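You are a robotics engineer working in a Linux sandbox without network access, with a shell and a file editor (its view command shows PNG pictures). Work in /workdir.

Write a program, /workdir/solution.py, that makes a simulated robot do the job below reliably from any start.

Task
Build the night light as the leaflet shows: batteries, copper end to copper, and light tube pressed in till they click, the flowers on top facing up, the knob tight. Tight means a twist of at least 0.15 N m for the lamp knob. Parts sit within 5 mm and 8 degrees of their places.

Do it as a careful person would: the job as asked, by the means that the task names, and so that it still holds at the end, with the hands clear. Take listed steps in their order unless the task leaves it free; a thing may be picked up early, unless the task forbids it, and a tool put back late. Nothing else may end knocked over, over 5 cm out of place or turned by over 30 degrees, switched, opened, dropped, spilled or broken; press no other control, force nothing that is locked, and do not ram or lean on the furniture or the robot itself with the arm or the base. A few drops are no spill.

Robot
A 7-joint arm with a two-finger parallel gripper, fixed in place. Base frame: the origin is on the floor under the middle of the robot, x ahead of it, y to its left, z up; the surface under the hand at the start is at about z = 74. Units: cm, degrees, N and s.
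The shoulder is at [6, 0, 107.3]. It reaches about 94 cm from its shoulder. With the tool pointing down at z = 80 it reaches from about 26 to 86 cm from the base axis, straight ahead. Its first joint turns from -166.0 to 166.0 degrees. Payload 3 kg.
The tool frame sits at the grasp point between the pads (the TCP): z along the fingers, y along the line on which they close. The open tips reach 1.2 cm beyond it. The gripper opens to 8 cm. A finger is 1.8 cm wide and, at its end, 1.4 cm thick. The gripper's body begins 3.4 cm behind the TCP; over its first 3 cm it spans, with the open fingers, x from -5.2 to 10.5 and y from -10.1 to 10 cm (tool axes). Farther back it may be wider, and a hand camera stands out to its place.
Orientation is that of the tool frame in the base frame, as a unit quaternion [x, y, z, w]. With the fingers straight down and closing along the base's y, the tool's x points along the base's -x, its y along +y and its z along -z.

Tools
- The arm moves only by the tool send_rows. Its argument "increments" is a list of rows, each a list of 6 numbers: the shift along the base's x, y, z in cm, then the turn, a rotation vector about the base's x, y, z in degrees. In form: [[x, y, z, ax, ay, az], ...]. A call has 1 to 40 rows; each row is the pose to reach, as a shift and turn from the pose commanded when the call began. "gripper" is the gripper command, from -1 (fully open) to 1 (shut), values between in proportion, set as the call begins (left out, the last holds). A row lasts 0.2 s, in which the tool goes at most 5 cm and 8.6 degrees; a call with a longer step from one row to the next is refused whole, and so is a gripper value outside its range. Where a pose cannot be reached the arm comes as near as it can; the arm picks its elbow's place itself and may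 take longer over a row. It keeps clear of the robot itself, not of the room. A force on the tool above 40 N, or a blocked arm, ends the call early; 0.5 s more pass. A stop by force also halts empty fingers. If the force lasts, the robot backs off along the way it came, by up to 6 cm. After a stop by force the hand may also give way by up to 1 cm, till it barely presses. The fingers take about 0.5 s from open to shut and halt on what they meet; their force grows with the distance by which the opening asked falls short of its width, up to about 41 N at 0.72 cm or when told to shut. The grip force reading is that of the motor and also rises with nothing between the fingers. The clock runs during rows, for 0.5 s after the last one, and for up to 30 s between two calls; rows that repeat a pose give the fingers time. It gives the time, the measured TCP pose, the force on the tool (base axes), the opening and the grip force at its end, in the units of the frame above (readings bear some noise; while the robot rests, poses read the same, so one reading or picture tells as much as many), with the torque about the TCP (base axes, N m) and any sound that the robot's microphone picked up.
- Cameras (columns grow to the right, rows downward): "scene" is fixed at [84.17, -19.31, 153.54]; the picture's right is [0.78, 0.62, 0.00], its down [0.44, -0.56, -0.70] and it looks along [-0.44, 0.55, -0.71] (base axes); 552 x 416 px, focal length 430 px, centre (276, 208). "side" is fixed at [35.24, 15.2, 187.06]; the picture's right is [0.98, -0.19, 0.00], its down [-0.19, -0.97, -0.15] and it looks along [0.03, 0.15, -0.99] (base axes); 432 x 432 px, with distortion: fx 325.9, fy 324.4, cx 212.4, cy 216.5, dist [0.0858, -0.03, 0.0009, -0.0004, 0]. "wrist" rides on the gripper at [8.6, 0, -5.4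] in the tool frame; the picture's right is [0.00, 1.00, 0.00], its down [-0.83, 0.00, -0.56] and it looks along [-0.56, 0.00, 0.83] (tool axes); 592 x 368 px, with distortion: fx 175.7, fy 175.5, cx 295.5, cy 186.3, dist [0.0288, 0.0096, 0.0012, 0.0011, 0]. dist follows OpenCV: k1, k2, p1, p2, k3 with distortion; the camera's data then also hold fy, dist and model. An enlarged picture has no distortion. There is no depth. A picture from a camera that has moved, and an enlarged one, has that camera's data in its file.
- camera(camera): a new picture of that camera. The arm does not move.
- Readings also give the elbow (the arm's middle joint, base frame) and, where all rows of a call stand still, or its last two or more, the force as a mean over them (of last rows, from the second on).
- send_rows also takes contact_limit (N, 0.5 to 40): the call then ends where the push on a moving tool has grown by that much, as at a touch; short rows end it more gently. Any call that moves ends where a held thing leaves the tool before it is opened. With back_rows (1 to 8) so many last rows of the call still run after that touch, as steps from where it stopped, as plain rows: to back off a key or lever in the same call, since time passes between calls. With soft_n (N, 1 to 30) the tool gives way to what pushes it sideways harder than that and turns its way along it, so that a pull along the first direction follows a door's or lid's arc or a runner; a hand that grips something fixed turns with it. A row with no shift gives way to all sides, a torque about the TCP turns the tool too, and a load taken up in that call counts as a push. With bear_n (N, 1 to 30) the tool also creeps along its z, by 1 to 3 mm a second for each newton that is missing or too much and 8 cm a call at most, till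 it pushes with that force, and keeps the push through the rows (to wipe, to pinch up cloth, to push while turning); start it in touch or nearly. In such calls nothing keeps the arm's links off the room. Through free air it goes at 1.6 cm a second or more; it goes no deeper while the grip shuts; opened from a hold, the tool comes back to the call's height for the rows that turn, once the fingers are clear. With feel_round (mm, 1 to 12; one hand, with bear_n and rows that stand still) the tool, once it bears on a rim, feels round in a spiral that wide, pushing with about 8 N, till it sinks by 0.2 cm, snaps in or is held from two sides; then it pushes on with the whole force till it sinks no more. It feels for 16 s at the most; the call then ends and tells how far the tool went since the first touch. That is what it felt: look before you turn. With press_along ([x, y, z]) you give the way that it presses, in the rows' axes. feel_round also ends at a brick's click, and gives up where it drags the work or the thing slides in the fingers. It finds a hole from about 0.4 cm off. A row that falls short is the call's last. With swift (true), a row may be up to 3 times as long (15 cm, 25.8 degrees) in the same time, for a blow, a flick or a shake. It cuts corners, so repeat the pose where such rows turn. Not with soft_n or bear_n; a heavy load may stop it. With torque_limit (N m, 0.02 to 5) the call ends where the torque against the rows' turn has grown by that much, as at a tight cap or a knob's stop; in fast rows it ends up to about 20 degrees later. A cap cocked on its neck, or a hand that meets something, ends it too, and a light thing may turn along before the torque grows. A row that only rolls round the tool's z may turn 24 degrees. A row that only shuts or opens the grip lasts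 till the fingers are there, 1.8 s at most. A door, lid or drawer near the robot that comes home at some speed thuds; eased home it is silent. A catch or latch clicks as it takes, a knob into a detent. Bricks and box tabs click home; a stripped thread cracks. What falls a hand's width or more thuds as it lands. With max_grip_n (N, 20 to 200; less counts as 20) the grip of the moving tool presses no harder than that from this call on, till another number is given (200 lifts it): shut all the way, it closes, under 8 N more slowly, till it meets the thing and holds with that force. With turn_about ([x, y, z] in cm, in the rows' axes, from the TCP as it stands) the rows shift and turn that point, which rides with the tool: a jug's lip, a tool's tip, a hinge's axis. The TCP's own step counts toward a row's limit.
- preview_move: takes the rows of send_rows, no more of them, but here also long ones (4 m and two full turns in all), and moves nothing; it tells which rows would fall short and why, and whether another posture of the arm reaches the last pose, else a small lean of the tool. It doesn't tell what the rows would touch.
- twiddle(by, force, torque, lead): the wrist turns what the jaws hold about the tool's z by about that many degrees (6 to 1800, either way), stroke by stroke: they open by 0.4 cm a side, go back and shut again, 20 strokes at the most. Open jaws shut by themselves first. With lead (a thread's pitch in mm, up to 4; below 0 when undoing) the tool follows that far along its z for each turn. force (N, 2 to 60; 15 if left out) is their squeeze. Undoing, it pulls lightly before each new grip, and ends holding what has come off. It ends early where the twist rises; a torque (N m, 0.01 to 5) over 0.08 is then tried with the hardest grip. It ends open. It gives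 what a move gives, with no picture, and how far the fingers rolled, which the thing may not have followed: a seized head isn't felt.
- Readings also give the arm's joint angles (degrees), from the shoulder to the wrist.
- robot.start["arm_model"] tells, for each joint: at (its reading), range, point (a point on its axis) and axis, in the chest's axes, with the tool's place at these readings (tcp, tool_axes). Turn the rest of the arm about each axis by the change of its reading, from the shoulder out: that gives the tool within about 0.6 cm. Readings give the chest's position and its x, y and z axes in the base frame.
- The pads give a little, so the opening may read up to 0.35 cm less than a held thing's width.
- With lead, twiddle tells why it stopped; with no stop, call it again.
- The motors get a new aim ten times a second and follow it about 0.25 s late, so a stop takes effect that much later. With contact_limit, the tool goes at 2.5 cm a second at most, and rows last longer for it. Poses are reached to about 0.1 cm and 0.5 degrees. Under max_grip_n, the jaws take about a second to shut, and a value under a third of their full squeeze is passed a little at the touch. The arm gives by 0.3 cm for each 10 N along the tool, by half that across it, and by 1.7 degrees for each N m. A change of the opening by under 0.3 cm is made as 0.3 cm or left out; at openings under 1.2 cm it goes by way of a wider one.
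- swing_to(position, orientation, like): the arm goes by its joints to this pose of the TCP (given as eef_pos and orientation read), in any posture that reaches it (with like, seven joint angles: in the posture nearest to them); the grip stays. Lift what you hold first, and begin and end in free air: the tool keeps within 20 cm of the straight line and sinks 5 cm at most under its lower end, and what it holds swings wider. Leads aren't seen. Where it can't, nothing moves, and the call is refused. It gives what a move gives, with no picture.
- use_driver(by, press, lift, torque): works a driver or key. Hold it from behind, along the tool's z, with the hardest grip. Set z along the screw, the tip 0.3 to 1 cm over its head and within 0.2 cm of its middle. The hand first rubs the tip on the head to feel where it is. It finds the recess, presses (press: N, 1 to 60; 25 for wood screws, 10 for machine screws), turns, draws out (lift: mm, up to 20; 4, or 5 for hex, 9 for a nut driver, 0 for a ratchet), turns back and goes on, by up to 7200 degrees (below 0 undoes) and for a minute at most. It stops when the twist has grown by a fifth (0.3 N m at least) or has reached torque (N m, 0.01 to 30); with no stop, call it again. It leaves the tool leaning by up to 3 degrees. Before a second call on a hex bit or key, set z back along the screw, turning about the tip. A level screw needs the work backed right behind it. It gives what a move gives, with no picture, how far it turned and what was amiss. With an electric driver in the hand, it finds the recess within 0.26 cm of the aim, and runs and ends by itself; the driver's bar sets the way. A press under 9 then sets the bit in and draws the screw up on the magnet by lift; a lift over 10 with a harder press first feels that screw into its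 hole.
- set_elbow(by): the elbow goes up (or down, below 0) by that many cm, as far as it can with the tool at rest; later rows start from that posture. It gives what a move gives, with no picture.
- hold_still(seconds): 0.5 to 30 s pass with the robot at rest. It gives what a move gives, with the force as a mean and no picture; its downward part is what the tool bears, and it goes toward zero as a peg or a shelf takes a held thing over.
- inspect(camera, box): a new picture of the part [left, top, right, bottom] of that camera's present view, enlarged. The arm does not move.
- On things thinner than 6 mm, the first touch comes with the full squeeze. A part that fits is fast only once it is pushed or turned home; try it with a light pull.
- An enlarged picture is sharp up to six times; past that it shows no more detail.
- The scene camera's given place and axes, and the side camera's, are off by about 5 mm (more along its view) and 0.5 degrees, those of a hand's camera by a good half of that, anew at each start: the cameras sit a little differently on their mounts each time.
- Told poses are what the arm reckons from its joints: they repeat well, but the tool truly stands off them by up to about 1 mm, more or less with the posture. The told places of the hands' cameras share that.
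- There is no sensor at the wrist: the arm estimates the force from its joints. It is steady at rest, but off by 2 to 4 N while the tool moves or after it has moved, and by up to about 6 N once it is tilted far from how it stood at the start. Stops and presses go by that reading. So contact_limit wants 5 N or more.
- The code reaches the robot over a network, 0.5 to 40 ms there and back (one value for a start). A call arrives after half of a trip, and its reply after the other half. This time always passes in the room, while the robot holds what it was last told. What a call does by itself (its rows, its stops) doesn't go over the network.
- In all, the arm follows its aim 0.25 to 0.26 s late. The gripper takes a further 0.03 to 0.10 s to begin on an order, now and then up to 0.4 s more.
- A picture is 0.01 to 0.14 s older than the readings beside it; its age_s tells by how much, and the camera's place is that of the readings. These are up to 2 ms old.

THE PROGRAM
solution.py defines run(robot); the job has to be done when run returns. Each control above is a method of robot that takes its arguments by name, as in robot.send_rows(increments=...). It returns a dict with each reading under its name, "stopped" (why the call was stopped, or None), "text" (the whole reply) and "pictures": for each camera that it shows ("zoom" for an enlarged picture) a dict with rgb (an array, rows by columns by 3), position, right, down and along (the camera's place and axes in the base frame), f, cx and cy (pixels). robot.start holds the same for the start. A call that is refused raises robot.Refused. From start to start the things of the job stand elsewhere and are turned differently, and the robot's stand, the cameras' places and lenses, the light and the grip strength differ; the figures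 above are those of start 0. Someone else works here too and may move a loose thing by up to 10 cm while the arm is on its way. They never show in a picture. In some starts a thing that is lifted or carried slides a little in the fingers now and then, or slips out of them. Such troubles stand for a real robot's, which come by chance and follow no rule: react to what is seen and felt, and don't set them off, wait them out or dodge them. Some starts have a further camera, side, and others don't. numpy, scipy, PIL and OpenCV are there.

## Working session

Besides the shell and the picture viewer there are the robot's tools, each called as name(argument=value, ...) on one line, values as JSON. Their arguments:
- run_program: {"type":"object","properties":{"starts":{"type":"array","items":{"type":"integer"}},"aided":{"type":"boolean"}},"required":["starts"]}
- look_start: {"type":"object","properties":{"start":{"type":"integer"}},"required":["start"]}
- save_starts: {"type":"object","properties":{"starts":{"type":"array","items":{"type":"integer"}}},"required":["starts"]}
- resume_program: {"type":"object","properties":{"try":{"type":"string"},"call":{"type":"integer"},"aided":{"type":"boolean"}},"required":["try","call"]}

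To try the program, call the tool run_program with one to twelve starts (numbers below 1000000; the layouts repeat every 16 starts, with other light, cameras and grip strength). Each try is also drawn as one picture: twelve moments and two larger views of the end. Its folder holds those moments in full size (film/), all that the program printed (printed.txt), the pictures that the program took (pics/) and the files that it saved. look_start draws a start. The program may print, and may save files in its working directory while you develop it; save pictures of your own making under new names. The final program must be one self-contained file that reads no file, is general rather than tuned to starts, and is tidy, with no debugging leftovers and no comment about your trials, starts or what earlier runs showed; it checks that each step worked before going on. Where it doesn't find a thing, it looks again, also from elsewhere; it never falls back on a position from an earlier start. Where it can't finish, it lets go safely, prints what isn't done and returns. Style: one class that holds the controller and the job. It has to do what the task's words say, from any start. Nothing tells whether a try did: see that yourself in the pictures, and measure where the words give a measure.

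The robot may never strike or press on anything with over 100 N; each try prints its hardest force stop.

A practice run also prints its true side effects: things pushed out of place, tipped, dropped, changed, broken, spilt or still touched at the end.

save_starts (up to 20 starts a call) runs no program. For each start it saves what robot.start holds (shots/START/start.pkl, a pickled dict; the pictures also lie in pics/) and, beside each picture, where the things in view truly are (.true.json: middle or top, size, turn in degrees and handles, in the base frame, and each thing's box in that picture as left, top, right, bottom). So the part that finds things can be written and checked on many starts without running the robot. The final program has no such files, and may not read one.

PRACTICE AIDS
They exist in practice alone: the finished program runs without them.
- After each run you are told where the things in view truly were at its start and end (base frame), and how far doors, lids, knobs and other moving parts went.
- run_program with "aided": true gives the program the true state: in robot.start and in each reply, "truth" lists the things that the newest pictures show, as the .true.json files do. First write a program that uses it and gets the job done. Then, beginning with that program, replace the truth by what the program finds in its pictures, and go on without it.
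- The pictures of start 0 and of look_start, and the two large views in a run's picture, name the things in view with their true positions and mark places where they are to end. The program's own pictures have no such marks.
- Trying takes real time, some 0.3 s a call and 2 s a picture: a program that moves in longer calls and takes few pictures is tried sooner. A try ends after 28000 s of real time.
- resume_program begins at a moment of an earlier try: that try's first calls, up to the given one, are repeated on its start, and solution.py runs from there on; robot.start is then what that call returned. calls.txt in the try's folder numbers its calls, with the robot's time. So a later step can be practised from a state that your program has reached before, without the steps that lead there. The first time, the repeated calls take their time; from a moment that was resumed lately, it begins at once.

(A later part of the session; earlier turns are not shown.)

```bash
cd /workdir && cat src/g_job.py
```

```text
# ---------------------------------------------------------------- the job

class NightLight:
    """The controller and the job. A step that goes wrong raises RuntimeError and is begun again."""

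    def __init__(self, robot):
        self.robot, self.reading, self.arm = robot, robot.start, arm_of(robot.start)
        self.fix, self.gain, self.bias, self.lens = np.eye(4), np.ones(3), np.zeros(3), None
        self.lamp = self.leaflet = None
        self.loose, self.last_seen = {}, {}     # parts that wait: their poses, and where they last were
        self.built = []                         # poses of the parts in the lamp, in the foot's frame
        self.holders = {}                       # points of the stands and slots that parts came in
        self.held = self.in_hand = None         # the step whose part is held, and its pose in the tool frame
        self.clicked = False

    # ------------------------------------------------------------ moving

    @property
    def tool(self):
        return pose(Rotation.from_quat(self.reading["orientation"]).as_matrix(), self.reading["eef_pos"] + self.bias)

    @property
    def joints(self):
        return np.array(self.reading["joint angles"])

    def call(self, control, **arguments):
        """Works a control and notes a click or a lost part. Returns why the call was stopped, if it was."""
        self.reading = getattr(self.robot, control)(**arguments)
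        stopped = self.reading["stopped"] or ""
        self.clicked |= any(sound in str(self.reading.get("heard", "")) for sound in ("snap", "click"))
        if self.held and ("left the tool" in stopped or self.reading["width"] < 0.4 * self.held.kind.width - 0.03):
            self.last_seen[self.held.name], self.held = self.tool @ self.in_hand, None
            raise RuntimeError("it slipped out of the fingers")
        return stopped

    def move(self, goal, stride=4.0, touch=None):
        """Goes straight to goal. With touch (N) it stops at a contact, and tells whether it met none."""
        shift = goal[:3, 3] - self.tool[:3, 3]
        spin = np.degrees(cv2.Rodrigues(goal[:3, :3] @ self.tool[:3, :3].T)[0][:, 0])
        count = min(40, int(max(norm(shift) / stride, norm(spin) / 7)) + 1)
        rows = np.outer(np.arange(1, count + 1) / count, np.r_[shift, spin]).tolist()
        stopped = self.call("send_rows", increments=rows, **({"contact_limit": touch} if touch else {}))
        if stopped and not touch:
            raise RuntimeError(f"the arm was stopped ({stopped})")
        return not stopped

    def settle(self, goal):
        """Goes to goal and takes out what the arm falls short."""
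        for _ in range(3):
            self.move(goal, 2.0)
            distance, degrees = apart(self.tool, goal)
            if distance < 0.05 and degrees < 0.35:
                return
        if distance > 0.25 or degrees > 1.5:
            raise RuntimeError("the hand does not get where it should")

    def open(self, width):
        self.held = None
        self.call("send_rows", increments=[[0] * 6], gripper=float(np.clip(1 - width / 4, -1, 1)))

    def shut(self, force):
        self.call("send_rows", increments=[[0] * 6], gripper=1.0, max_grip_n=force)

    def swing(self, joints, splits=3):
        """Goes to a posture by the joints, in legs that stay near a straight line."""
        path = np.array([arm_at(self.arm, q)[0][:3, 3] for q in np.linspace(self.joints, joints, 9)])
        bent = (np.linalg.norm(path - np.linspace(path[0], path[-1], 9), axis=1).max() > 12
                or path[:, 2].min() < path[[0, -1], 2].min() - 3)
        if not (bent and splits):
            goal = arm_at(self.arm, joints)[0]
            try:
                stopped = self.call("swing_to", position=goal[:3, 3].tolist(), like=joints.tolist(),
                                    orientation=Rotation.from_matrix(goal[:3, :3]).as_quat().tolist())
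            except self.robot.Refused:
                stopped = None if splits else "it finds no way"
            if stopped:
                raise RuntimeError(f"the arm was stopped ({stopped})")
            if stopped is not None:
                return
        self.swing((self.joints + joints) / 2, splits - 1)
        self.swing(joints, splits - 1)

    def obstacles(self, but=None):
        """Points on all that is known to stand on the table."""
        clouds = [np.zeros((0, 3)), *self.holders.values()]
        clouds += [carry(T, STEP[name].kind.shape.skin) for name, T in self.loose.items() if name != but]
        if self.lamp is not None:
            clouds.append(carry(self.lamp, FOOT.skin))
            clouds += [carry(self.lamp @ T, part.kind.shape.skin) for part, T in zip(STEPS, self.built)]
        if self.leaflet is not None:
            clouds.append(carry(self.leaflet, lattice(np.linspace(-22.5, 22.5, 36), np.linspace(0, 33.5, 27), (0.7,))))
        return np.vstack(clouds)

    def room(self, points, joints):
        """The least room round the arm, the hand and what it holds, in this posture."""
        tool, boxes = arm_at(self.arm, joints)[0], hand_boxes(self.reading["width"])
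        gaps = [box_gap(points, tool, boxes), arm_gap(points, self.arm, joints), lowest(tool, boxes) - MAT - 2]
        if self.held:
            T, shape = tool @ self.in_hand, self.held.kind.shape
            gaps += [part_gap(points, T, shape), carry(T, shape.skin)[:, 2].min() - MAT - 2]
        return min(gaps)

    def is_clear(self, points, start, end, widening):
        """Whether the way by the joints has 3 cm of room, or near its ends about as much as they have."""
        length = apart(arm_at(self.arm, start)[0], arm_at(self.arm, end)[0])[0] + np.abs(end - start).max() / 4
        first, last = self.room(points, start), self.room(points, end)
        for s in np.linspace(0, 1, int(length / 2.5) + 3)[1:-1]:
            needed = min(3, 0.7 * first + widening * length * s, 0.7 * last + widening * length * (1 - s))
            if self.room(points, start + s * (end - start)) < needed - 0.05:
                return False
        return True

    def travel(self, goal):
        """Goes to goal by the joints, rising first and coming down last as far as is needed."""
        joints, points = joints_for(self.arm, goal), self.obstacles()
        if joints is None:
            raise RuntimeError("a pose is out of reach")
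        ends = []
        for q in (self.joints, joints):
            T = arm_at(self.arm, q)[0]
            inward = unit((self.arm.points[0] - T[:3, 3]) * (1, 1, 0))
            lifts = [(up + back, joints_for(self.arm, shifted(T, up * Z + back * inward), q))
                     for up, back in ((6, 0), (12, 0), (6, 5), (12, 8), (18, 4), (18, 16), (24, 24)) if T[2, 3] + up < 122]
            ends.append([(0, q)] + [(cost + 5, via) for cost, via in lifts
                                    if via is not None and self.is_clear(points, q, via, 0)])
        for (rise, first), (sink, last) in sorted(product(*ends), key=lambda pair: pair[0][0] + pair[1][0]):
            if self.is_clear(points, first, last, 0.25):
                for q in [first] * (rise > 0) + [last] + [joints] * (sink > 0):
                    self.swing(q)
                return
        raise RuntimeError("there is no clear way for the arm")

    def go(self, goal):
        """Goes to goal in a straight line if it is near, else by the joints."""
        distance, degrees = apart(self.tool, goal)
        if distance < 7 and degrees < 22:
            self.move(goal, 2.0)
        else:
            self.travel(goal)

    # ------------------------------------------------------------ looking

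    def look(self, place=None, half=None):
        """A view from the hand's camera, whole or enlarged to half (cm) round a place."""
        if place is None:
            picture = self.robot.camera(camera="wrist")["pictures"]["wrist"]
            self.lens = make_view(picture, self.fix, self.gain)
        else:
            self.lens.pose = self.tool @ MOUNT @ self.fix
            reach = self.lens.size / 2 * np.clip(2 * half * pixels_per_cm(self.lens, place) / self.lens.size[1], 1 / 6, 0.9)
            middle = np.clip(project(self.lens, place), reach, self.lens.size - reach)
            picture = self.robot.inspect(camera="wrist", box=[*(middle - reach), *(middle + reach)])["pictures"]["zoom"]
        view = make_view(picture, self.fix, self.gain)
        tool = view.told @ inv(MOUNT)
        self.bias = tool[:3, 3] - self.reading["eef_pos"]
        view.screens.append((tool, hand_boxes(self.reading["width"])[:10]))
        if self.leaflet is not None:
            view.screens.append((self.leaflet, [LEAFLET + [(-1.5, 1, 0), (1.5, 2, 0)]]))
        return view

    def station(self, bearing, radius=50, yaw=0):
        """A pose high over the table's edge from which the hand's camera overlooks that bearing."""
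        return pose(pointing_down(bearing + yaw), self.arm.points[0] * (1, 1, 0) + turn(Z, bearing) @ (radius, 0, 108))

    def bearing(self, T):
        return heading(T[:3, 3] - self.arm.points[0])

    def viewpoints(self, place, distance):
        """Poses from which the hand's camera has a free view of the place, from different sides."""
        points, bearing = self.obstacles(), heading(place - self.arm.points[0])
        for yaw in (0, 45, -45, 90, -90, 135, -135):
            R = pointing_down(bearing + yaw)
            for far in (distance, distance + 8, distance + 16):
                goal = pose(R, place - R @ carry(MOUNT, far * Z))
                joints = joints_for(self.arm, goal)
                if joints is not None and self.room(points, joints) > 3 and not hidden(points, goal, place + Z):
                    yield goal
                    break

    def calibrate(self):
        """Measures the colour cast of the hand's camera, and its true place against the open pads."""
        self.open(8)
        bearing = self.bearing(self.tool)
        for yaw in (0, 30, -30, 60):
            self.travel(self.station(bearing, yaw=yaw))
            self.fix, self.gain = np.eye(4), colour_gain(self.robot.camera(camera="wrist")["pictures"]["wrist"])
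            self.look()
            self.fix, sure = camera_fix(self.look(carry(self.tool, 0.2 * Z), 4.1))
            if sure > 0.7:
                return
        raise RuntimeError("the hand's camera does not show the pads clearly")

    def candidates(self, view, kind, middle, half):
        """Spots in the view that may be a part of this kind and are no part that is known."""
        known = [(T, STEP[name].kind.shape) for name, T in self.loose.items()]
        levels = {round(level / 4): level for _, level in kind.ways[::-1]}
        return [spot for level in levels.values()
                for spot in spots(view, np.r_[middle[:2], level], half, kind.colours, kind.radius)
                if all(part_gap(spot[None], T, shape) > 0.2 for T, shape in known)]

    def spot(self, wide, kind, middle, half=45):
        """The pose of a part of this kind that shows in the wide view, or None."""
        for rough in self.candidates(wide, kind, middle, half):
            view = self.look(rough, 2.5 + 0.6 * max(2 * kind.shape.radius, 1.6 * (kind.shape.high - kind.shape.low)))
            fine = spots(view, rough, 3 * kind.radius + 3, kind.colours, kind.radius)
            T, sure = max((recognise(view, kind, s) for s in fine if norm(s - rough) < 1 + kind.radius),
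                          key=lambda found: found[1], default=(None, 0))
            if sure > SURE:
                return T
        return None

    def remember(self, name, T):
        """Notes a part's pose; one that stands nearly upright is upright."""
        kind = STEP[name].kind
        if kind.two_faced and kind.shape is not DISC and T[2, 2] < 0:
            T = T @ pose(turn(X, 180))
        if angle(T[:3, 2], Z) < kind.tilt / 2:
            T = pose(turn_onto(T[:3, 2], Z) @ T[:3, :3], T[:3, 3])
        self.loose[name] = self.last_seen[name] = T
        if name in ("tube", "washer"):
            self.holders.setdefault(name, circle(1.6 if name == "tube" else 0.6, 0, 12) + (*T[:2, 3], 76.2 if name == "tube" else 75.0))

    def spot_parts(self, names, middle, half=45):
        wide = self.look()
        for name in names:
            T = self.spot(wide, STEP[name].kind, middle, half)
            if T is not None:
                self.remember(name, T)

    def find_lamp(self, bearing):
        kind = lamp_kind(len(self.built))
        for offset in (0, 30, -30, 60, -60, 15, -15, 100, -100):
            self.travel(self.station(bearing + offset))
            T = self.spot(self.look(), kind, carry(self.tool, (-15, 0, 0)))
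            if T is not None:
                self.lamp = T
                return
        raise RuntimeError("the lamp's foot is not to be seen")

    def find_discs(self):
        """Looks for the rack from the present station, then measures it from in front."""
        rack, cover = find_rack(self.look(), self.lamp[:3, 3] - self.arm.points[0])
        if cover < 0.35:
            return
        for goal in self.viewpoints(rack[:3, 3], 38):
            self.travel(goal)
            view = self.look(rack[:3, 3] - 2 * rack[:3, 2], 19)
            rough = find_rack(view, -rack[:3, 2])[0]
            starts = [nudged(T, [x, 0, z, 0, 0, 0]) for T in (rack, rough) if T is not None for x in (-1, 1) for z in (-1, 0, 1)]
            T, sure = best_fit([view], rack_edges, starts, [1.5, 0.1, 1.5, 0.1, 6, 0.01], 1.0)
            if sure > 0.4:
                for name, disc in zip(DISCS, rack_discs(T)):
                    self.remember(name, disc)
                    self.holders[name] = carry(disc, lattice(np.linspace(-5, 5, 15), (-4.4,), (-1, 0, 1)))
                return

    def survey(self):
        """Finds the foot, the leaflet and the parts."""
        self.calibrate()
        self.find_lamp(self.bearing(self.tool))
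        bearing = self.bearing(self.lamp)
        for offset in (0, 12, -12):
            self.travel(self.station(bearing + offset))
            board, sure = find_leaflet(self.look(), self.lamp[:3, 3] - self.arm.points[0] * (1, 1, 0))
            if sure > 0.7:
                self.leaflet = shifted(board, self.arm.points[0] * (1, 1, 0))
                break
        for offset in (-28, 28, 0, -50, 50):
            missing = [part.name for part in STEPS if part.name not in self.loose]
            if missing:
                self.travel(self.station(bearing + offset))
                self.spot_parts([name for name in missing if name not in DISCS], carry(self.tool, (-12, 0, 0)), 34)
                if DISCS[0] in missing:
                    self.find_discs()

    def search(self, name):
        """Looks for a part round where it last was, then from all the stations."""
        if name in self.last_seen:
            place = np.r_[self.last_seen[name][:2, 3], MAT]
            for goal in islice(self.viewpoints(place, 34), 3):
                self.travel(goal)
                self.spot_parts([name], place, 22)
< truncated lines 285-318 >
...ape.low),
                                                                     (shape.radius, shape.radius, shape.high)])]))
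        upright = pose(turn(Z, heading(self.lamp[:3, 0])), [*self.lamp[:2, 3], TABLE])
        T, sure = best_fit([view], edges_of(kind.shape, segments=kind.segments), [upright],
                           [0.4, 0.4, 0.1, kind.tilt, kind.tilt, kind.spin], 0.5)
        if sure * colour_match(view, kind, T) < SURE:
            return None
        self.lamp = T
        return view

    def measure_held(self):
        """Measures how the part sits in the fingers. Returns how far that is from what was thought."""
        kind, before, tool = self.held.kind, self.in_hand, self.tool
        shape = kind.shape
        if shape is DISC:
            ends = [rim_tangent(before[:3, 3], side) for side in (-1, 1)]
            found = [rim_overshoot(self.look(carry(tool, end), 2.0), tool, end, out) for end, out in ends]
            normals = np.array([out * (clear > 0.5) for (_, out), (_, clear) in zip(ends, found)])
            self.in_hand = shifted(before, np.linalg.lstsq(normals, [by for by, _ in found], rcond=1e-3)[0])
        else:
            middle, size = carry(before, (shape.low + shape.high) / 2 * Z), max(shape.radius, (shape.high - shape.low) / 2)
            view = self.look(carry(tool, middle), size + 1.3)
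            tool, edges, spread = view.told @ inv(MOUNT), edges_of(shape, before), [0.3, 0.1, 0.3, 1.5, 6, 2]
            T, sure = best_fit([view], edges, [tool], spread, 0.3)
            if sure < 0.7:
                starts = [nudged(tool, [x, 0, z, 0, np.radians(a), 0]) for x, z, a in lattice((-0.4, 0.4), (0, 0.7), (-16, -5, 5, 16))]
                T, sure = max((T, sure), best_fit([view], edges, starts, spread, 0.5), key=lambda f: f[1])
            if sure > 0.35:
                self.in_hand = inv(tool) @ T @ before
        return max(norm(carry(self.in_hand, h * Z) - carry(before, h * Z)) for h in (shape.low, shape.high))

    # ------------------------------------------------------------ planning

    def entry(self, part):
        """How far above its place the part first comes level with the top of the lamp."""
        under = part.kind.shape.radius if part.sort == "battery" else -part.kind.shape.low
        return (5.5 if len(self.built) < 4 else 16.75) + under - part.height

    def plan_placing(self, part, in_hand, near=None):
        """The part's pose in the lamp and how far above that the hand has to let go, or None.

        Of the poses that are the same to the part it takes an easy one for the arm, or one near the tool pose near.
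        """
        points, boxes, bearing = self.obstacles(part.name), hand_boxes(part.kind.width + 1.1), self.bearing(self.lamp)
        clips = [side for side in (-1, 1) if not (self.built and self.built[0][0, 3] * side > 0)]
        options = []
        for seat in seats(part, self.lamp, clips):
            tool = seat @ inv(in_hand)
            if tool[2, 2] > (-0.8 if part.sort == "battery" else 0.3):
                continue
            if near is not None:
                cost = apart(tool, near)[1] / 10 + norm((tool - near)[:2, 3]) / 3
            elif part.sort == "battery":
                cost = angle(tool[:3, 2], -Z) / 5
            elif tool[2, 2] < -0.6:
                cost = angle(tool[:3, 2] - 0.3 * tool[:3, 0], turn(Z, bearing) @ (0.3, 0, -1)) / 15
            else:
                cost = angle(tool[:3, 2], turn(Z, bearing + 55)[:, 0]) / 25
            options.append((cost, seat, tool))
        entry, best = self.entry(part), None
        highest = entry - 0.6 if part.rest == 0 and len(self.built) > 3 else part.rest
        for cost, seat, tool in sorted(options, key=lambda option: option[0]):
            if best and cost > best[0]:
                break
            above = joints_for(self.arm, shifted(tool, (entry + 5) * Z))
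            if above is None:
                continue
            release = None
            for rise in np.arange(entry + 1, part.rest, -0.15).tolist() + [part.rest]:
                T = shifted(tool, rise * Z)
                if box_gap(points, T, boxes[:8]) < 0.1 or box_gap(points, T, boxes[8:]) < 0.6 or lowest(T, boxes[8:]) < MAT + 0.5:
                    break
                release = rise
            if release is None or release > highest + 1e-6:
                continue
            joints = joints_for(self.arm, shifted(tool, release * Z), above)
            if joints is None or arm_gap(points, self.arm, joints) < 1.5:
                continue
            cost += max(strain(self.arm, joints), strain(self.arm, above)) + (release - part.rest) / 10
            if best is None or cost < best[0]:
                best = (cost, seat, release)
        return best and best[1:]

    def plan_grasp(self, part, near=None):
        """A pose and an opening for the hand that take the part, clear of all else, so that it can be placed."""
        kind, T = part.kind, self.loose[part.name]
        points, skin = self.obstacles(part.name), carry(T, kind.shape.skin)
        ground = TABLE if skin[:, 2].min() < MAT - 0.35 else MAT
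        own = skin[np.hypot(*kind.shape.skin[:, :2].T) > kind.width / 2 + 0.2] if part.sort == "cover" else skin[:0]
        options = []
        for (tool, askew), spare in product(grasps(kind, T), (1.8, 0.8)):
            boxes = hand_boxes(max(1.3, kind.width + spare))
            short = max(0, ground + 0.12 - lowest(tool, boxes[:8])) / -tool[2, 2]
            while short < 0.6 and box_gap(own, backed(tool, short), boxes) < 0.1:
                short += 0.1
            tool = backed(tool, short)
            if short > kind.depth + 0.2 or lowest(tool, boxes[8:]) < MAT + 0.6 or box_gap(skin, tool, boxes[8:]) < 0.4:
                continue
            room = min(box_gap(points, backed(tool, by), boxes) for by in (0, 1.5, 4, 9))
            if room > 0.15:
                cost = 3 * short + askew / 15 + 2 * max(0, 1.5 - room) + 0.8 * (spare < 1)
                cost += 3 * hidden(points, backed(tool, 4), carry(T, kind.grip * Z)) * (kind.shape is not DISC)
                cost += angle(-tool[:3, 0], T[:3, 3] * (1, 1, 0)) / 400 if near is None else min(0.8, apart(tool, near)[1] / 25)
                options.append((cost, tool, max(1.3, kind.width + spare)))
        best = None
        for cost, tool, opening in sorted(options, key=lambda option: option[0]):
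            if best and cost > best[0]:
                break
            above = joints_for(self.arm, backed(tool, 9))
            joints = None if above is None else joints_for(self.arm, tool, above)
            if joints is None or min(arm_gap(points, self.arm, q) for q in (above, joints)) < 1.5:
                continue
            cost += max(strain(self.arm, joints), strain(self.arm, above))
            if (best is None or cost < best[0]) and self.plan_placing(part, inv(tool) @ T):
                best = (cost, tool, opening)
        if best is None:
            raise RuntimeError("there is no way to take it")
        return best[1:]

    # ------------------------------------------------------------ the steps

    def close_in(self, part):
        """Brings the open hand before the part, which has to lie still in two views. Returns the grasp."""
        name, near = part.name, None
        for _ in range(8):
            if name not in self.loose:
                self.search(name)
            grasp, opening = self.plan_grasp(part, near)
            self.open(opening)
            if part.kind.shape is DISC:
                self.go(shifted(backed(grasp, 5), 9 * self.loose[name][:3, 2]))
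            else:
                self.go(backed(grasp, 9))
            near = grasp
            if not self.remeasure(name, True):
                continue
            grasp, narrower = self.plan_grasp(part, near)
            distance, degrees = apart(grasp, near)
            if distance > 2.5 or degrees > 20:
                continue
            if narrower != opening:
                self.open(narrower)
            before = self.loose[name]
            if part.kind.shape is DISC:
                self.move(backed(grasp, 5))
            self.settle(backed(grasp, 3.5))
            if self.remeasure(name, False) and apart(self.loose[name], before)[0] < 0.5:
                return shifted(grasp, carry(self.loose[name], part.kind.grip * Z) - carry(before, part.kind.grip * Z))
            self.move(backed(grasp, 9))
        raise RuntimeError("it does not lie still where the hand can take it")

    def fetch(self, part):
        """Takes the part and lifts it clear."""
        grasp = self.close_in(part)
        self.move(backed(grasp, 2.2))
        self.move(grasp, 0.4, touch=6)
        if apart(self.tool, grasp)[0] > part.kind.depth + 0.25:
            del self.loose[part.name]
            raise RuntimeError("something is in the way of the fingers")
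        T = self.loose.pop(part.name)
        self.shut(200 if part.sort != "washer" else 25)
        if not 0.4 * part.kind.width - 0.03 < self.reading["width"] > part.kind.width - 0.45 or self.reading["width"] > part.kind.width + 0.3:
            raise RuntimeError("the fingers did not close on it as they should")
        T = inv(self.tool) @ T
        middle = carry(T, part.kind.grip * Z)
        axis = np.sign(T[1, 2]) * Y if abs(T[1, 2]) > 0.7 else unit(T[:3, 2] * (1, 0, 1))
        R = turn_onto(T[:3, 2], axis) @ T[:3, :3]
        self.held, self.in_hand = part, pose(R, middle * (1, 0, 1) - R @ (part.kind.grip * Z))
        self.move(shifted(self.tool, 3 * Z), 0.7)
        self.move(shifted(self.tool, 3 * Z))

    def bring(self, part):
        """Carries the part over its place and measures the lamp from there."""
        for _ in range(3):
            plan = self.plan_placing(part, self.in_hand)
            if plan is None:
                raise RuntimeError("it cannot be placed as it is held")
            tool = shifted(plan[0] @ inv(self.in_hand), (self.entry(part) + 5) * Z)
            aside = shifted(tool, -7 * unit(tool[:3, 0] * (1, 1, 0))) if part.sort == "cover" else tool
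            self.travel(aside)
            if self.measure_lamp():
                return tool
            self.find_lamp(self.bearing(self.lamp))
        raise RuntimeError("the lamp does not show clearly")

    def lower(self, part, near):
        """Lowers the part into or onto its place, feeling for a rim in the way. Returns its pose there."""
        entry = self.entry(part)
        for aside in np.vstack([np.zeros((2, 3)), circle(0.3, 0, 6)]):
            for _ in range(4):
                plan = self.plan_placing(part, self.in_hand, near)
                if plan is None:
                    raise RuntimeError("it cannot be placed as it is held")
                near = shifted(plan[0] @ inv(self.in_hand), aside)
                hover = shifted(near, (entry + 1.2) * Z)
                if norm((hover - self.tool)[:2, 3]) > 1.5 or apart(hover, self.tool)[1] > 8:
                    self.go(shifted(hover, 3 * Z))
                self.move(hover, 2.0)
                if self.measure_held() < 0.35:
                    break
            seat, release = plan
            near = shifted(seat @ inv(self.in_hand), aside)
            self.settle(shifted(near, (min(entry, release + 2) + 0.5 if part.sort == "battery" else entry + 0.5) * Z))
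            self.move(shifted(near, release * Z), 0.3, touch=6)
            left = (self.tool - near)[2, 3]
            if left < release + 0.35 or (len(self.built) > 3 and left < entry - 1.2):
                return seat
            self.move(shifted(self.tool, (entry + 1.2 - left) * Z), 1.0)
        raise RuntimeError("it does not go into its place")

    def press(self, depth):
        """Presses down till a click is heard, by depth at most, and eases off again."""
        self.clicked, start, rest = False, self.tool, self.reading["force"][2]
        steps = 0
        while not self.clicked and steps * 0.25 < depth and self.reading["force"][2] - rest < 28:
            self.call("send_rows", increments=[[0, 0, -0.125, 0, 0, 0], [0, 0, -0.25, 0, 0, 0]])
            steps += 1
        self.call("send_rows", increments=[[0, 0, 0.25 * steps - (start - self.tool)[2, 3], 0, 0, 0]])
        if not self.clicked:
            raise RuntimeError("it did not click")

    def press_battery(self, seat):
        """Presses the battery that lies in the clip's mouth home with the shut fingertips."""
        self.open(5.7)
        along = unit(self.tool[:3, 1] * (1, 1, 0))
        self.move(shifted(self.tool, 2.5 * Z))
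        self.shut(200)
        self.settle(frame(along, -Z, seat[:3, 3] + 2.9 * Z))
        self.press(2.6)

    def screw_knob(self, seat):
        """Turns the knob down its thread and tightens it."""
        self.held = None
        for _ in range(6):
            stopped = self.call("twiddle", by=900, force=15, torque=KNOB_TORQUE, lead=1.5)
            if "torque" in stopped:
                return
        raise RuntimeError("it does not get tight")

    def check(self, part, seat):
        """Looks whether the part sits in its place."""
        view = self.look(seat[:3, 3] - 5 * Z * (part.sort == "tube"), 7.0 if part.sort == "tube" else part.kind.shape.radius + 2.5)
        T, sure = measure([view], part.kind, [seat], 0.25)
        return sure > 0.3 and apart(T, seat)[0] < 0.4

    def do(self, part):
        """One step of the leaflet."""
        self.fetch(part)
        seat = self.lower(part, self.bring(part))
        self.last_seen[part.name] = seat
        if part.sort == "battery":
            self.press_battery(seat)
        elif part.sort == "tube":
            self.press(2.0)
        elif part.sort == "knob":
            self.screw_knob(seat)
        self.open(part.kind.width + 1.1)
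        if self.tool[2, 2] > -0.6:
            self.move(backed(self.tool, 3.5), 0.7)
        self.move(shifted(self.tool, (max(0, self.entry(part) + part.height + TABLE - self.tool[2, 3]) + 5) * Z))
        if not self.check(part, seat):
            raise RuntimeError("it does not sit in its place")
        self.built.append(inv(self.lamp) @ seat)

    def recover(self):
        """Gets the hand free after a step went wrong."""
        if not self.held:
            self.open(min(8, self.reading["width"] + 1.2))
        self.move(shifted(self.tool, max(0, min(8, 100 - self.tool[2, 3])) * Z), 1.0, touch=15)

    def build(self):
        self.survey()
        for part in STEPS[len(self.built):]:
            for attempt in range(4):
                try:
                    self.do(part)
                    break
                except RuntimeError as trouble:
                    print(f"{part.name}: {trouble}")
                    self.recover()
            else:
                print("Not done:", ", ".join(later.name for later in STEPS[len(self.built):]))
                return
        print("The night light is built.")


def run(robot):
    NightLight(robot).build()
```

```bash
cd /workdir && sed -n 278,322p src/g_job.py; cat ex.py; cat sh.py show.py data.py t2.py
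```

```text
    def search(self, name):
        """Looks for a part round where it last was, then from all the stations."""
        if name in self.last_seen:
            place = np.r_[self.last_seen[name][:2, 3], MAT]
            for goal in islice(self.viewpoints(place, 34), 3):
                self.travel(goal)
                self.spot_parts([name], place, 22)
                if name in self.loose:
                    return
        for offset, radius, yaw in product((-28, 28, 0, -55, 55), (50, 66), (0, 80)):
            goal = self.station(self.bearing(self.lamp) + offset, radius, yaw)
            if joints_for(self.arm, goal) is not None:
                self.travel(goal)
                self.spot_parts([name], carry(self.tool, (-12, 0, 0)))
                if name in self.loose:
                    return
        raise RuntimeError("it is not to be seen")

    def remeasure(self, name, afresh):
        """Measures a loose part from where the hand is; afresh, it may also lie another way or a little aside."""
        kind, T = STEP[name].kind, self.loose.pop(name)
        shape = kind.shape
        middle, size = carry(T, (shape.low + shape.high) / 2 * Z), max(shape.radius, (shape.high - shape.low) / 2)
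        view = self.look(middle, size + (2.5 if afresh else 1.2))
        found = [measure([view], kind, [T], 0.6 if afresh else 0.25)]
        if afresh and shape is DISC:
            found.append(measure([view], kind, [nudged(T, [x, 0, z, 0, 0, 0]) for x in (-1, 0, 1) for z in (-1, 1)], 0.8))
        elif afresh:
            found += [recognise(view, kind, spot) for spot in self.candidates(view, kind, middle, 4 + 2 * size)[:2]]
        T, sure = max(found, key=lambda f: f[1])
        if sure > SURE:
            self.remember(name, T)
        return sure > SURE

    def measure_lamp(self):
        """Measures the lamp from where the hand is. Returns the view, or None if the lamp isn't where it was."""
        kind = lamp_kind(len(self.built))
        view = self.look(carry(self.lamp, (kind.anchor[2] + kind.shape.high) / 2 * Z), 7.0)
        if self.held and self.held.kind.shape is not DISC:
            shape = self.held.kind.shape
            view.screens.append((self.tool @ self.in_hand, [np.array([(-shape.radius, -shape.radius, shape.low),
                                                                     (shape.radius, shape.radius, shape.high)])]))
        upright = pose(turn(Z, heading(self.lamp[:3, 0])), [*self.lamp[:2, 3], TABLE])
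        T, sure = best_fit([view], edges_of(kind.shape, segments=kind.segments), [upright],
                           [0.4, 0.4, 0.1, kind.tilt, kind.tilt, kind.spin], 0.5)
import numpy as np, pickle, sys
sys.path.insert(0,'/workdir')
from job import *
from dev0 import D
class E(D):
    @property
    def T(s): return pose(s.R.as_matrix(), s.p)
    def say(s,tag=''):
        r=s.r; first=[l for l in r['text'].split('\n') if not l.split(':')[0] in ('time','eef_pos','orientation','force','wrist_torque','width','finger_force','joint angles','elbow','chest position','chest axes') and not l.startswith(('joints allow','stopped in','stops so far'))]
        print(tag,'t',r['time'],'p',r['eef_pos'],'F',r['force'],'M',r['wrist_torque'],'w',r['width'],r['finger_force'],'|',(r['stopped'] or '')[:70],'|',' '.join(first)[:400])
    def mv(s,G,step=4.5,tag=None,hold=0,**kw):
        d=G[:3,3]-s.p; w=np.degrees(Rotation.from_matrix(G[:3,:3]@s.T[:3,:3].T).as_rotvec())
        n=min(40-hold,int(max(np.linalg.norm(d)/step,np.linalg.norm(w)/8))+1)
        rows=[list(np.r_[d,w]*(k+1)/n) for k in range(n)]
        s.r=s.robot.send_rows(increments=rows+rows[-1:]*hold,**kw)
        if tag is not None or s.r['stopped'] or 'reach' in s.r['text']: s.say(tag or '')
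    def by(s,d,**kw): s.mv(shifted(s.T,np.array(d,float)),**kw)
    def grip(s,w,tag=None,**kw):
        s.r=s.robot.send_rows(increments=[[0]*6],gripper=float(np.clip(1-w/4,-1,1)),**kw)
        if tag is not None: s.say(tag)
    def swing(s,G,like=None,tag=None):
        kw={} if like is None else dict(like=[float(v) for v in like])
        s.r=s.robot.swing_to(position=list(G[:3,3]),orientation=list(Rotation.from_matrix(G[:3,:3]).as_quat()),**kw)
        if tag is not None: s.say(tag); print('  q',s.r['joint angles'])
    def truth(s,name):
        q=s.robot.camera(camera='scene')
        out=[t for t in q.get('truth',[]) if name in t['name']]
        for t in out: print('   truth',t['name'],t['centre'],'yaw',t['yaw'],'tilt',t['tilt'],t['foot_top_z'])
        return out
def dn(yaw,p): return pose(pointing_down(yaw),p)
FOOT0=pose(turn(Z,-118),(46.0,50.6,74))
ARM=arm_of(pickle.load(open('/workdir/shots/0/start.pkl','rb')))
def level(h,p,deep=1.5):
    z=turn(Z,h)[:,0]; return pose(np.column_stack([np.cross(Z,z),Z,z]),np.array(p)-(7.2-deep)*z)
def sw(e,G,tag=None):
    q=joints_for(ARM,G)
    try: e.swing(G,like=q,tag=tag)
    except e.robot.Refused:
        m=(q+np.array(e.r['joint angles']))/2; print('split',e.r['joint angles'],q.round(),arm_at(ARM,m)[0][:3,3].round(1)); e.swing(arm_at(ARM,m)[0],like=m); e.swing(G,like=q,tag=tag)
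def ring(e,p,yaw=20,tilt=0,z=-2.6,pics=False,name='ring'):
    p=np.array(p,float); e.grip(5)
    R=turn(turn(Z,yaw)[:,1],-tilt)@pointing_down(yaw); G=pose(R,p-.6*R[:,2])
    sw(e,shifted(G,[0,0,21])); e.mv(shifted(G,-5*R[:,2])); e.mv(G,step=1,contact_limit=8)
    e.grip(0); e.by([0,0,21],tag='lift')
    if pics: e.zoom('wrist',e.p,3)
    t=np.array([46,50.6,90.75])
    sw(e,dn(50,t+[0,0,7])); e.mv(dn(50,t+[0,0,2.5]));  e.mv(dn(50,t+[0,0,2.5]))
    if pics: e.zoom('wrist',t+[0,0,1],3)
    e.mv(dn(50,t+[0,0,z]),step=.4,contact_limit=6,tag='ring on')
    e.grip(4); e.by([0,0,8]); e.truth(name)
    if pics: e.zoom('wrist',t+[0,0,-8],6)
def disc(e,p,z,pics=False,deep=1.5):
    p=np.array([p[0],p[1],88.4-deep]); e.grip(2.5)
    sw(e,dn(136,p+[0,0,10])); e.mv(dn(136,p+[0,0,3]))
    if pics: e.zoom('wrist',p+[0,0,-5.7],7)
    e.mv(dn(136,p),step=1,contact_limit=8); e.grip(0); e.by([0,0,3],step=.7); e.by([0,0,13],tag='lift')
    t=np.array([46,50.6,90.75])
    sw(e,level(100,t+[0,0,9],deep)); e.mv(level(100,t+[0,0,1.5],deep)); e.mv(level(100,t+[0,0,1.5],deep),tag='hover')
    if pics: e.pic('wrist',[246,80,346,142]); e.pic('wrist',[246,242,346,304])
    e.mv(level(100,[46,50.6,z],deep),step=.4,contact_limit=6,tag='disc on')
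    e.grip(1.2,tag='open'); e.mv(shifted(e.T,-4*e.T[:3,2]),step=.7); e.by([0,0,12])
    print([t['centre'] for t in e.robot.camera(camera='scene')['truth'] if 'disc' in t['name'] and t['tilt']<80])
import sys,pickle,show
S=pickle.load(open(sys.argv[1]+'/shots.pkl','rb'))
idx=[int(a) for a in sys.argv[2:]] or range(len(S))
ims=[S[i]['rgb'] for i in idx]
show.tile(ims,2 if len(ims)<=4 else 3,'a.png',1 if len(ims)<=4 else .75)
import sys,pickle,numpy as np,cv2
def tile(ims,cols,out='a.png',scale=1):
    h=max(i.shape[0] for i in ims); w=max(i.shape[1] for i in ims); rows=-(-len(ims)//cols)
    M=np.zeros((rows*h,cols*w,3),'u1')
    for k,i in enumerate(ims): M[k//cols*h:k//cols*h+i.shape[0],k%cols*w:k%cols*w+i.shape[1]]=i
    if scale!=1: M=cv2.resize(M,None,fx=scale,fy=scale,interpolation=cv2.INTER_AREA)
    cv2.imwrite(out,M[...,::-1])
def ortho(view,T,half,n=560,step=1,hy=None):
    from core import project,sample,carry
    a=(np.arange(n)-(n-1)/2)*2*half/n
    A,B=np.meshgrid(a,-a)
    X=carry(T,np.stack([A,B,0*A],-1))
    im=sample(view.rgb,project(view,X)).copy()
    o=im.copy()
    for k in np.arange(-20,20,step):
        x=int(round((k+half)/2/half*n-.5)); cv2.line(o,(x,0),(x,n),(0,255,255),1); cv2.line(o,(0,n-1-x),(n,n-1-x),(0,255,255),1)
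    im=cv2.addWeighted(im,.75,o,.25,0)
    for k in np.arange(-20,20,step):
        x=int(round((k+half)/2/half*n-.5)); cv2.putText(im,f'{k:g}',(x,12),0,.35,(255,0,0)); cv2.putText(im,f'{k:g}',(0,n-1-x),0,.35,(255,0,0))
    return im
import pickle,json,glob,numpy as np
def truth(s):
    T={}
    for f in glob.glob(f'/workdir/shots/{s%16}/pics/*.true.json'):
        for t in json.load(open(f))['things']: T[(t['name'],tuple(t['centre']))]=t
    return list(T.values())
OV=(17,18,20,22,24,25,26,27,28,29,30,31)
def overview(s): return pickle.load(open(f'/workdir/runs/008_start{s}/shots.pkl','rb'))
from job import *
import pickle,show,data,time,sys
from t_cal import draw
np.set_printoptions(precision=2,suppress=True,linewidth=170)
def mk(P,fix,gain,leaf=None):
    v=make_view(P,fix,gain); v.screens=[(v.told@inv(MOUNT),hand_boxes(8)[:10])]
    if leaf is not None: v.screens.append((leaf,[LEAFLET+[[-1.5,-1,0],[1.5,2,0]]]))
    return v
if __name__=='__main__':
  ims=[]
  for s in data.OV:
    S=data.overview(s); tr=data.truth(s); t0=time.time()
    gain=colour_gain(S[2]); fix,sc=camera_fix(make_view(S[4],np.eye(4),gain))
    foot=np.array([t['centre'] for t in tr if 'foot' in t['name']][0])
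    v=mk(S[2],fix,gain); sp=spots(v,np.array([foot[0],foot[1],75.6]),45,'black',5.8)
    L,w=find_leaflet(v,foot); 
    v5=mk(S[5],fix,gain,L); R,iou=find_rack(v5,foot)
    d0=[t for t in tr if 'flower' in t['name']][0]
    print(s,gain,round(sc,2),'foot',len(sp),(sp[0]-foot)[:2],'leaf',round(w,2),round(heading(L[:3,0])),'rack',round(iou,2),(rack_discs(R)[4][:3,3]-d0['centre']),round(heading(R[:3,2])+90-d0['yaw']),round(time.time()-t0,1))
    x,y=21,32.3
    im=draw(v,carry(L,lines([((-x,0,0),(x,0,0)),((-x,0,0),(-x,y,0)),((x,0,0),(x,y,0))],1)[0]))
    for d in rack_discs(R): im=draw(v,carry(d,circle(6,0,40)),(0,255,255),im)
    ims.append(im[40:340])
  show.tile(ims[:9],3,'a.png',.85)
```

View /workdir/start0/pics/000_scene.png

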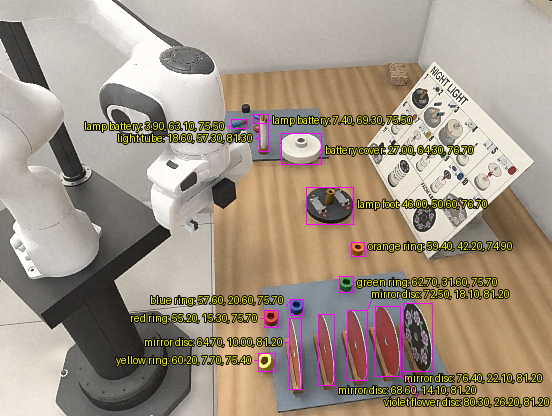

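```bash
cd /workdir && head -20 runs/017_start0/calls.txt; echo ...; head -12 runs/008_start17/calls.txt; ls runs/008_start17 runs/008_start17/pics | head -40; cat runs/008_start17/pics/*wrist.json | head -50; cat dev0.py; cat t_cal.py | head -30
```

```text
1 2.8 s swing_to
2 4.2 s send_rows
3 4.2 s inspect
4 6.5 s send_rows
5 8.7 s send_rows
6 10.2 s send_rows
7 10.3 s inspect
8 12.4 s swing_to
9 13.8 s send_rows
10 13.9 s inspect
11 17.4 s send_rows
12 17.4 s inspect
13 17.5 s camera
14 18.4 s send_rows
15 19.2 s send_rows
16 19.2 s inspect
17 19.3 s camera
18 22.2 s send_rows
19 27.4 s send_rows
20 27.4 s camera
...
1 2.9 s swing_to
2 2.9 s camera
3 3.0 s inspect
4 4.4 s swing_to
5 4.5 s camera
6 4.5 s inspect
7 4.6 s inspect
8 6.8 s swing_to
9 6.9 s camera
10 6.9 s inspect
11 9.8 s swing_to
12 9.8 s camera
runs/008_start17:
calls.txt
film
film.png
pics
printed.txt
shots.pkl
solution.py

runs/008_start17/pics:
000_scene.json
000_scene.png
000_side.json
000_side.png
000_wrist.json
000_wrist.png
002_wrist.json
002_wrist.png
003_zoom.json
003_zoom.png
005_wrist.json
005_wrist.png
006_zoom.json
006_zoom.png
007_zoom.json
007_zoom.png
010_wrist.json
010_wrist.png
011_zoom.json
011_zoom.png
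013_wrist.json
013_wrist.png
014_zoom.json
014_zoom.png
{"position": [42.9, 22.09, 104.63], "right": [-0.002, 1.0, 0.0002], "down": [0.8262, 0.0015, 0.5632], "along": [0.5632, 0.0013, -0.8262], "f": 175.7, "cx": 295.5, "cy": 186.3, "fy": 175.5, "dist": [0.0288, 0.0096, 0.0012, 0.0011, 0], "model": "radial", "age_s": 0.034}{"position": [17.68, 41.84, 113.42], "right": [-0.9634, 0.2682, 0.0017], "down": [0.2227, 0.7963, 0.5623], "along": [0.1495, 0.5421, -0.8269], "f": 175.7, "cx": 295.5, "cy": 186.3, "fy": 175.5, "dist": [0.0288, 0.0096, 0.0012, 0.0011, 0], "model": "radial", "age_s": 0.035}{"position": [34.93, 32.4, 113.43], "right": [-0.7472, 0.6645, 0.0001], "down": [0.5489, 0.6171, 0.5637], "along": [0.3745, 0.4213, -0.826], "f": 175.7, "cx": 295.5, "cy": 186.3, "fy": 175.5, "dist": [0.0288, 0.0096, 0.0012, 0.0011, 0], "model": "radial", "age_s": 0.034}{"position": [46.66, 15.27, 113.46], "right": [-0.3489, 0.9372, 0.0004], "down": [0.7755, 0.2885, 0.5616], "along": [0.5262, 0.1961, -0.8275], "f": 175.7, "cx": 295.5, "cy": 186.3, "fy": 175.5, "dist": [0.0288, 0.0096, 0.0012, 0.0011, 0], "model": "radial", "age_s": 0.024}{"position": [72.78, 15.84, 109.38], "right": [-0.9361, -0.3518, 0.0007], "down": [-0.291, 0.7754, 0.5606], "along": [-0.1978, 0.5245, -0.8282], "f": 175.7, "cx": 295.5, "cy": 186.3, "fy": 175.5, "dist": [0.0288, 0.0096, 0.0012, 0.0011, 0], "model": "radial", "age_s": 0.049}import numpy as np, pickle, time
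from scipy.spatial.transform import Rotation as Rot
def down(yaw): return Rot.from_euler('z',yaw,degrees=True)*Rot.from_quat([0,1,0,0])
class D:
    def __init__(s,robot): s.robot=robot; s.r=robot.start; s.shots=[]
    @property
    def p(s): return np.array(s.r['eef_pos'])
    @property
    def R(s): return Rot.from_quat(s.r['orientation'])
    def go(s,p,R=None,**kw):
        R=R or s.R
        d=np.array(p)-s.p; w=np.degrees((R*s.R.inv()).as_rotvec())
        n=int(max(np.linalg.norm(d)/4.5,np.linalg.norm(w)/8,1))+1
        s.r=s.robot.send_rows(increments=[list(np.r_[d,w]*(k+1)/n) for k in range(n)],**kw)
        if s.r['stopped'] or 'reach' in s.r['text']: print(s.r['text'])
    def pic(s,cam,box=None,tag=''):
        q=s.robot.camera(camera=cam) if box is None else s.robot.inspect(camera=cam,box=[float(b) for b in box])
        P=dict(list(q['pictures'].values())[0]); P.update(tag=tag,cam=cam,read={k:v for k,v in s.r.items() if k not in('pictures','arm_model')},truth=q.get('truth'))
        s.shots.append(P); return P
    def zoom(s,cam,pt,half,tag=''):
        c=dict(f=175.7,cx=295.5,cy=186.3) if cam=='wrist' else dict(s.robot.camera(camera=cam)['pictures'][cam]); H,W=(368,592) if cam=='wrist' else c['rgb'].shape[:2]
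        if cam=='wrist':
            M=s.R.as_matrix(); c['position']=s.p+M@[8.6,0,-5.4]; c['right']=M[:,1]; c['down']=M@[-.8264,0,-.5631]; c['along']=M@[-.5631,0,.8264]
        d=np.array(pt)-c['position']; z=d@c['along']; u=c['cx']+c['f']*(d@c['right'])/z; v=c['cy']+c['f']*(d@c['down'])/z
        h=max(half*c['f']/z,H/12); w=h*W/H
        u=np.clip(u,w,W-w); v=np.clip(v,h,H-h)
        return s.pic(cam,[u-w,v-h,u+w,v+h],tag)
    def save(s): pickle.dump(s.shots,open('shots.pkl','wb'))
from job import *
import pickle,show,data
PAD_EDGES = [((0.875, 4.948, -0.5), (0.875, 4.948, 0.65)), ((0.875, 5.435, -0.5), (0.875, 5.435, 0.65)),
             ((0.8, 4.82, -0.63), (-0.7, 4.82, -0.63)), ((0.875, 4.85, 0.927), (0.875, 4.1, 0.907)),
             ((-0.875, 4.75, -0.605), (-0.875, 4.1, -0.605))]
def lines(segments, gap):
    segments=np.array(segments,float)
    runs=[np.linspace(a,b,int(norm(b-a)/gap)+2) for a,b in segments]
    return np.vstack(runs), np.vstack([np.tile(unit(r[1]-r[0]),(len(r),1)) for r in runs])
def camera_fix(view):
    edges=np.array(PAD_EDGES)
    points,tangents=lines(carry(inv(MOUNT),np.vstack([edges,edges*(1,-1,1)])),0.06)
    starts=[nudged(view.told,[x,y,0,0,0,0]) for x in(-.3,0,.3) for y in(-.3,0,.3)]
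    T,score=best_fit([view],lambda T,v:(points,tangents),starts,[.3,.3,.3,.2,.2,.2],.25)
    return inv(T)@view.told,score,carry(T,points)
def draw(view,pts,col=(0,255,0),im=None):
    im=(view.rgb*255).astype('u1').copy() if im is None else im
    for u in project(view,pts): cv2.circle(im,(int(u[0]*16),int(u[1]*16)),10,col,-1,cv2.LINE_AA,4)
    return im
if __name__=='__main__':
    np.set_printoptions(precision=3,suppress=True,linewidth=150)
    C=pickle.load(open('cal1.pkl','rb')); ims=[]
    for s in (0,3,5,7):
        S=pickle.load(open(f'runs/006_start{s}/shots.pkl','rb')); v=make_view(S[0],np.eye(4),1)
        fix,sc,pts=camera_fix(v); ref=nudged(np.eye(4),C[s][:6])
        print(s,round(sc,2),fix[:3,3],ref[:3,3],'err at tcp, +5, +12',*[carry(MOUNT@fix@inv(MOUNT@ref),z*Z)-z*Z for z in(0,5,12)])
    for s in data.OV:
        v=make_view(data.overview(s)[4],np.eye(4),1); fix,sc,pts=camera_fix(v); print(s,round(sc,2),fix[:3,3],np.degrees(cv2.Rodrigues(fix[:3,:3])[0].T)); ims.append(draw(v,pts)[60:300])
    show.tile(ims[:6],2,'a.png')
```

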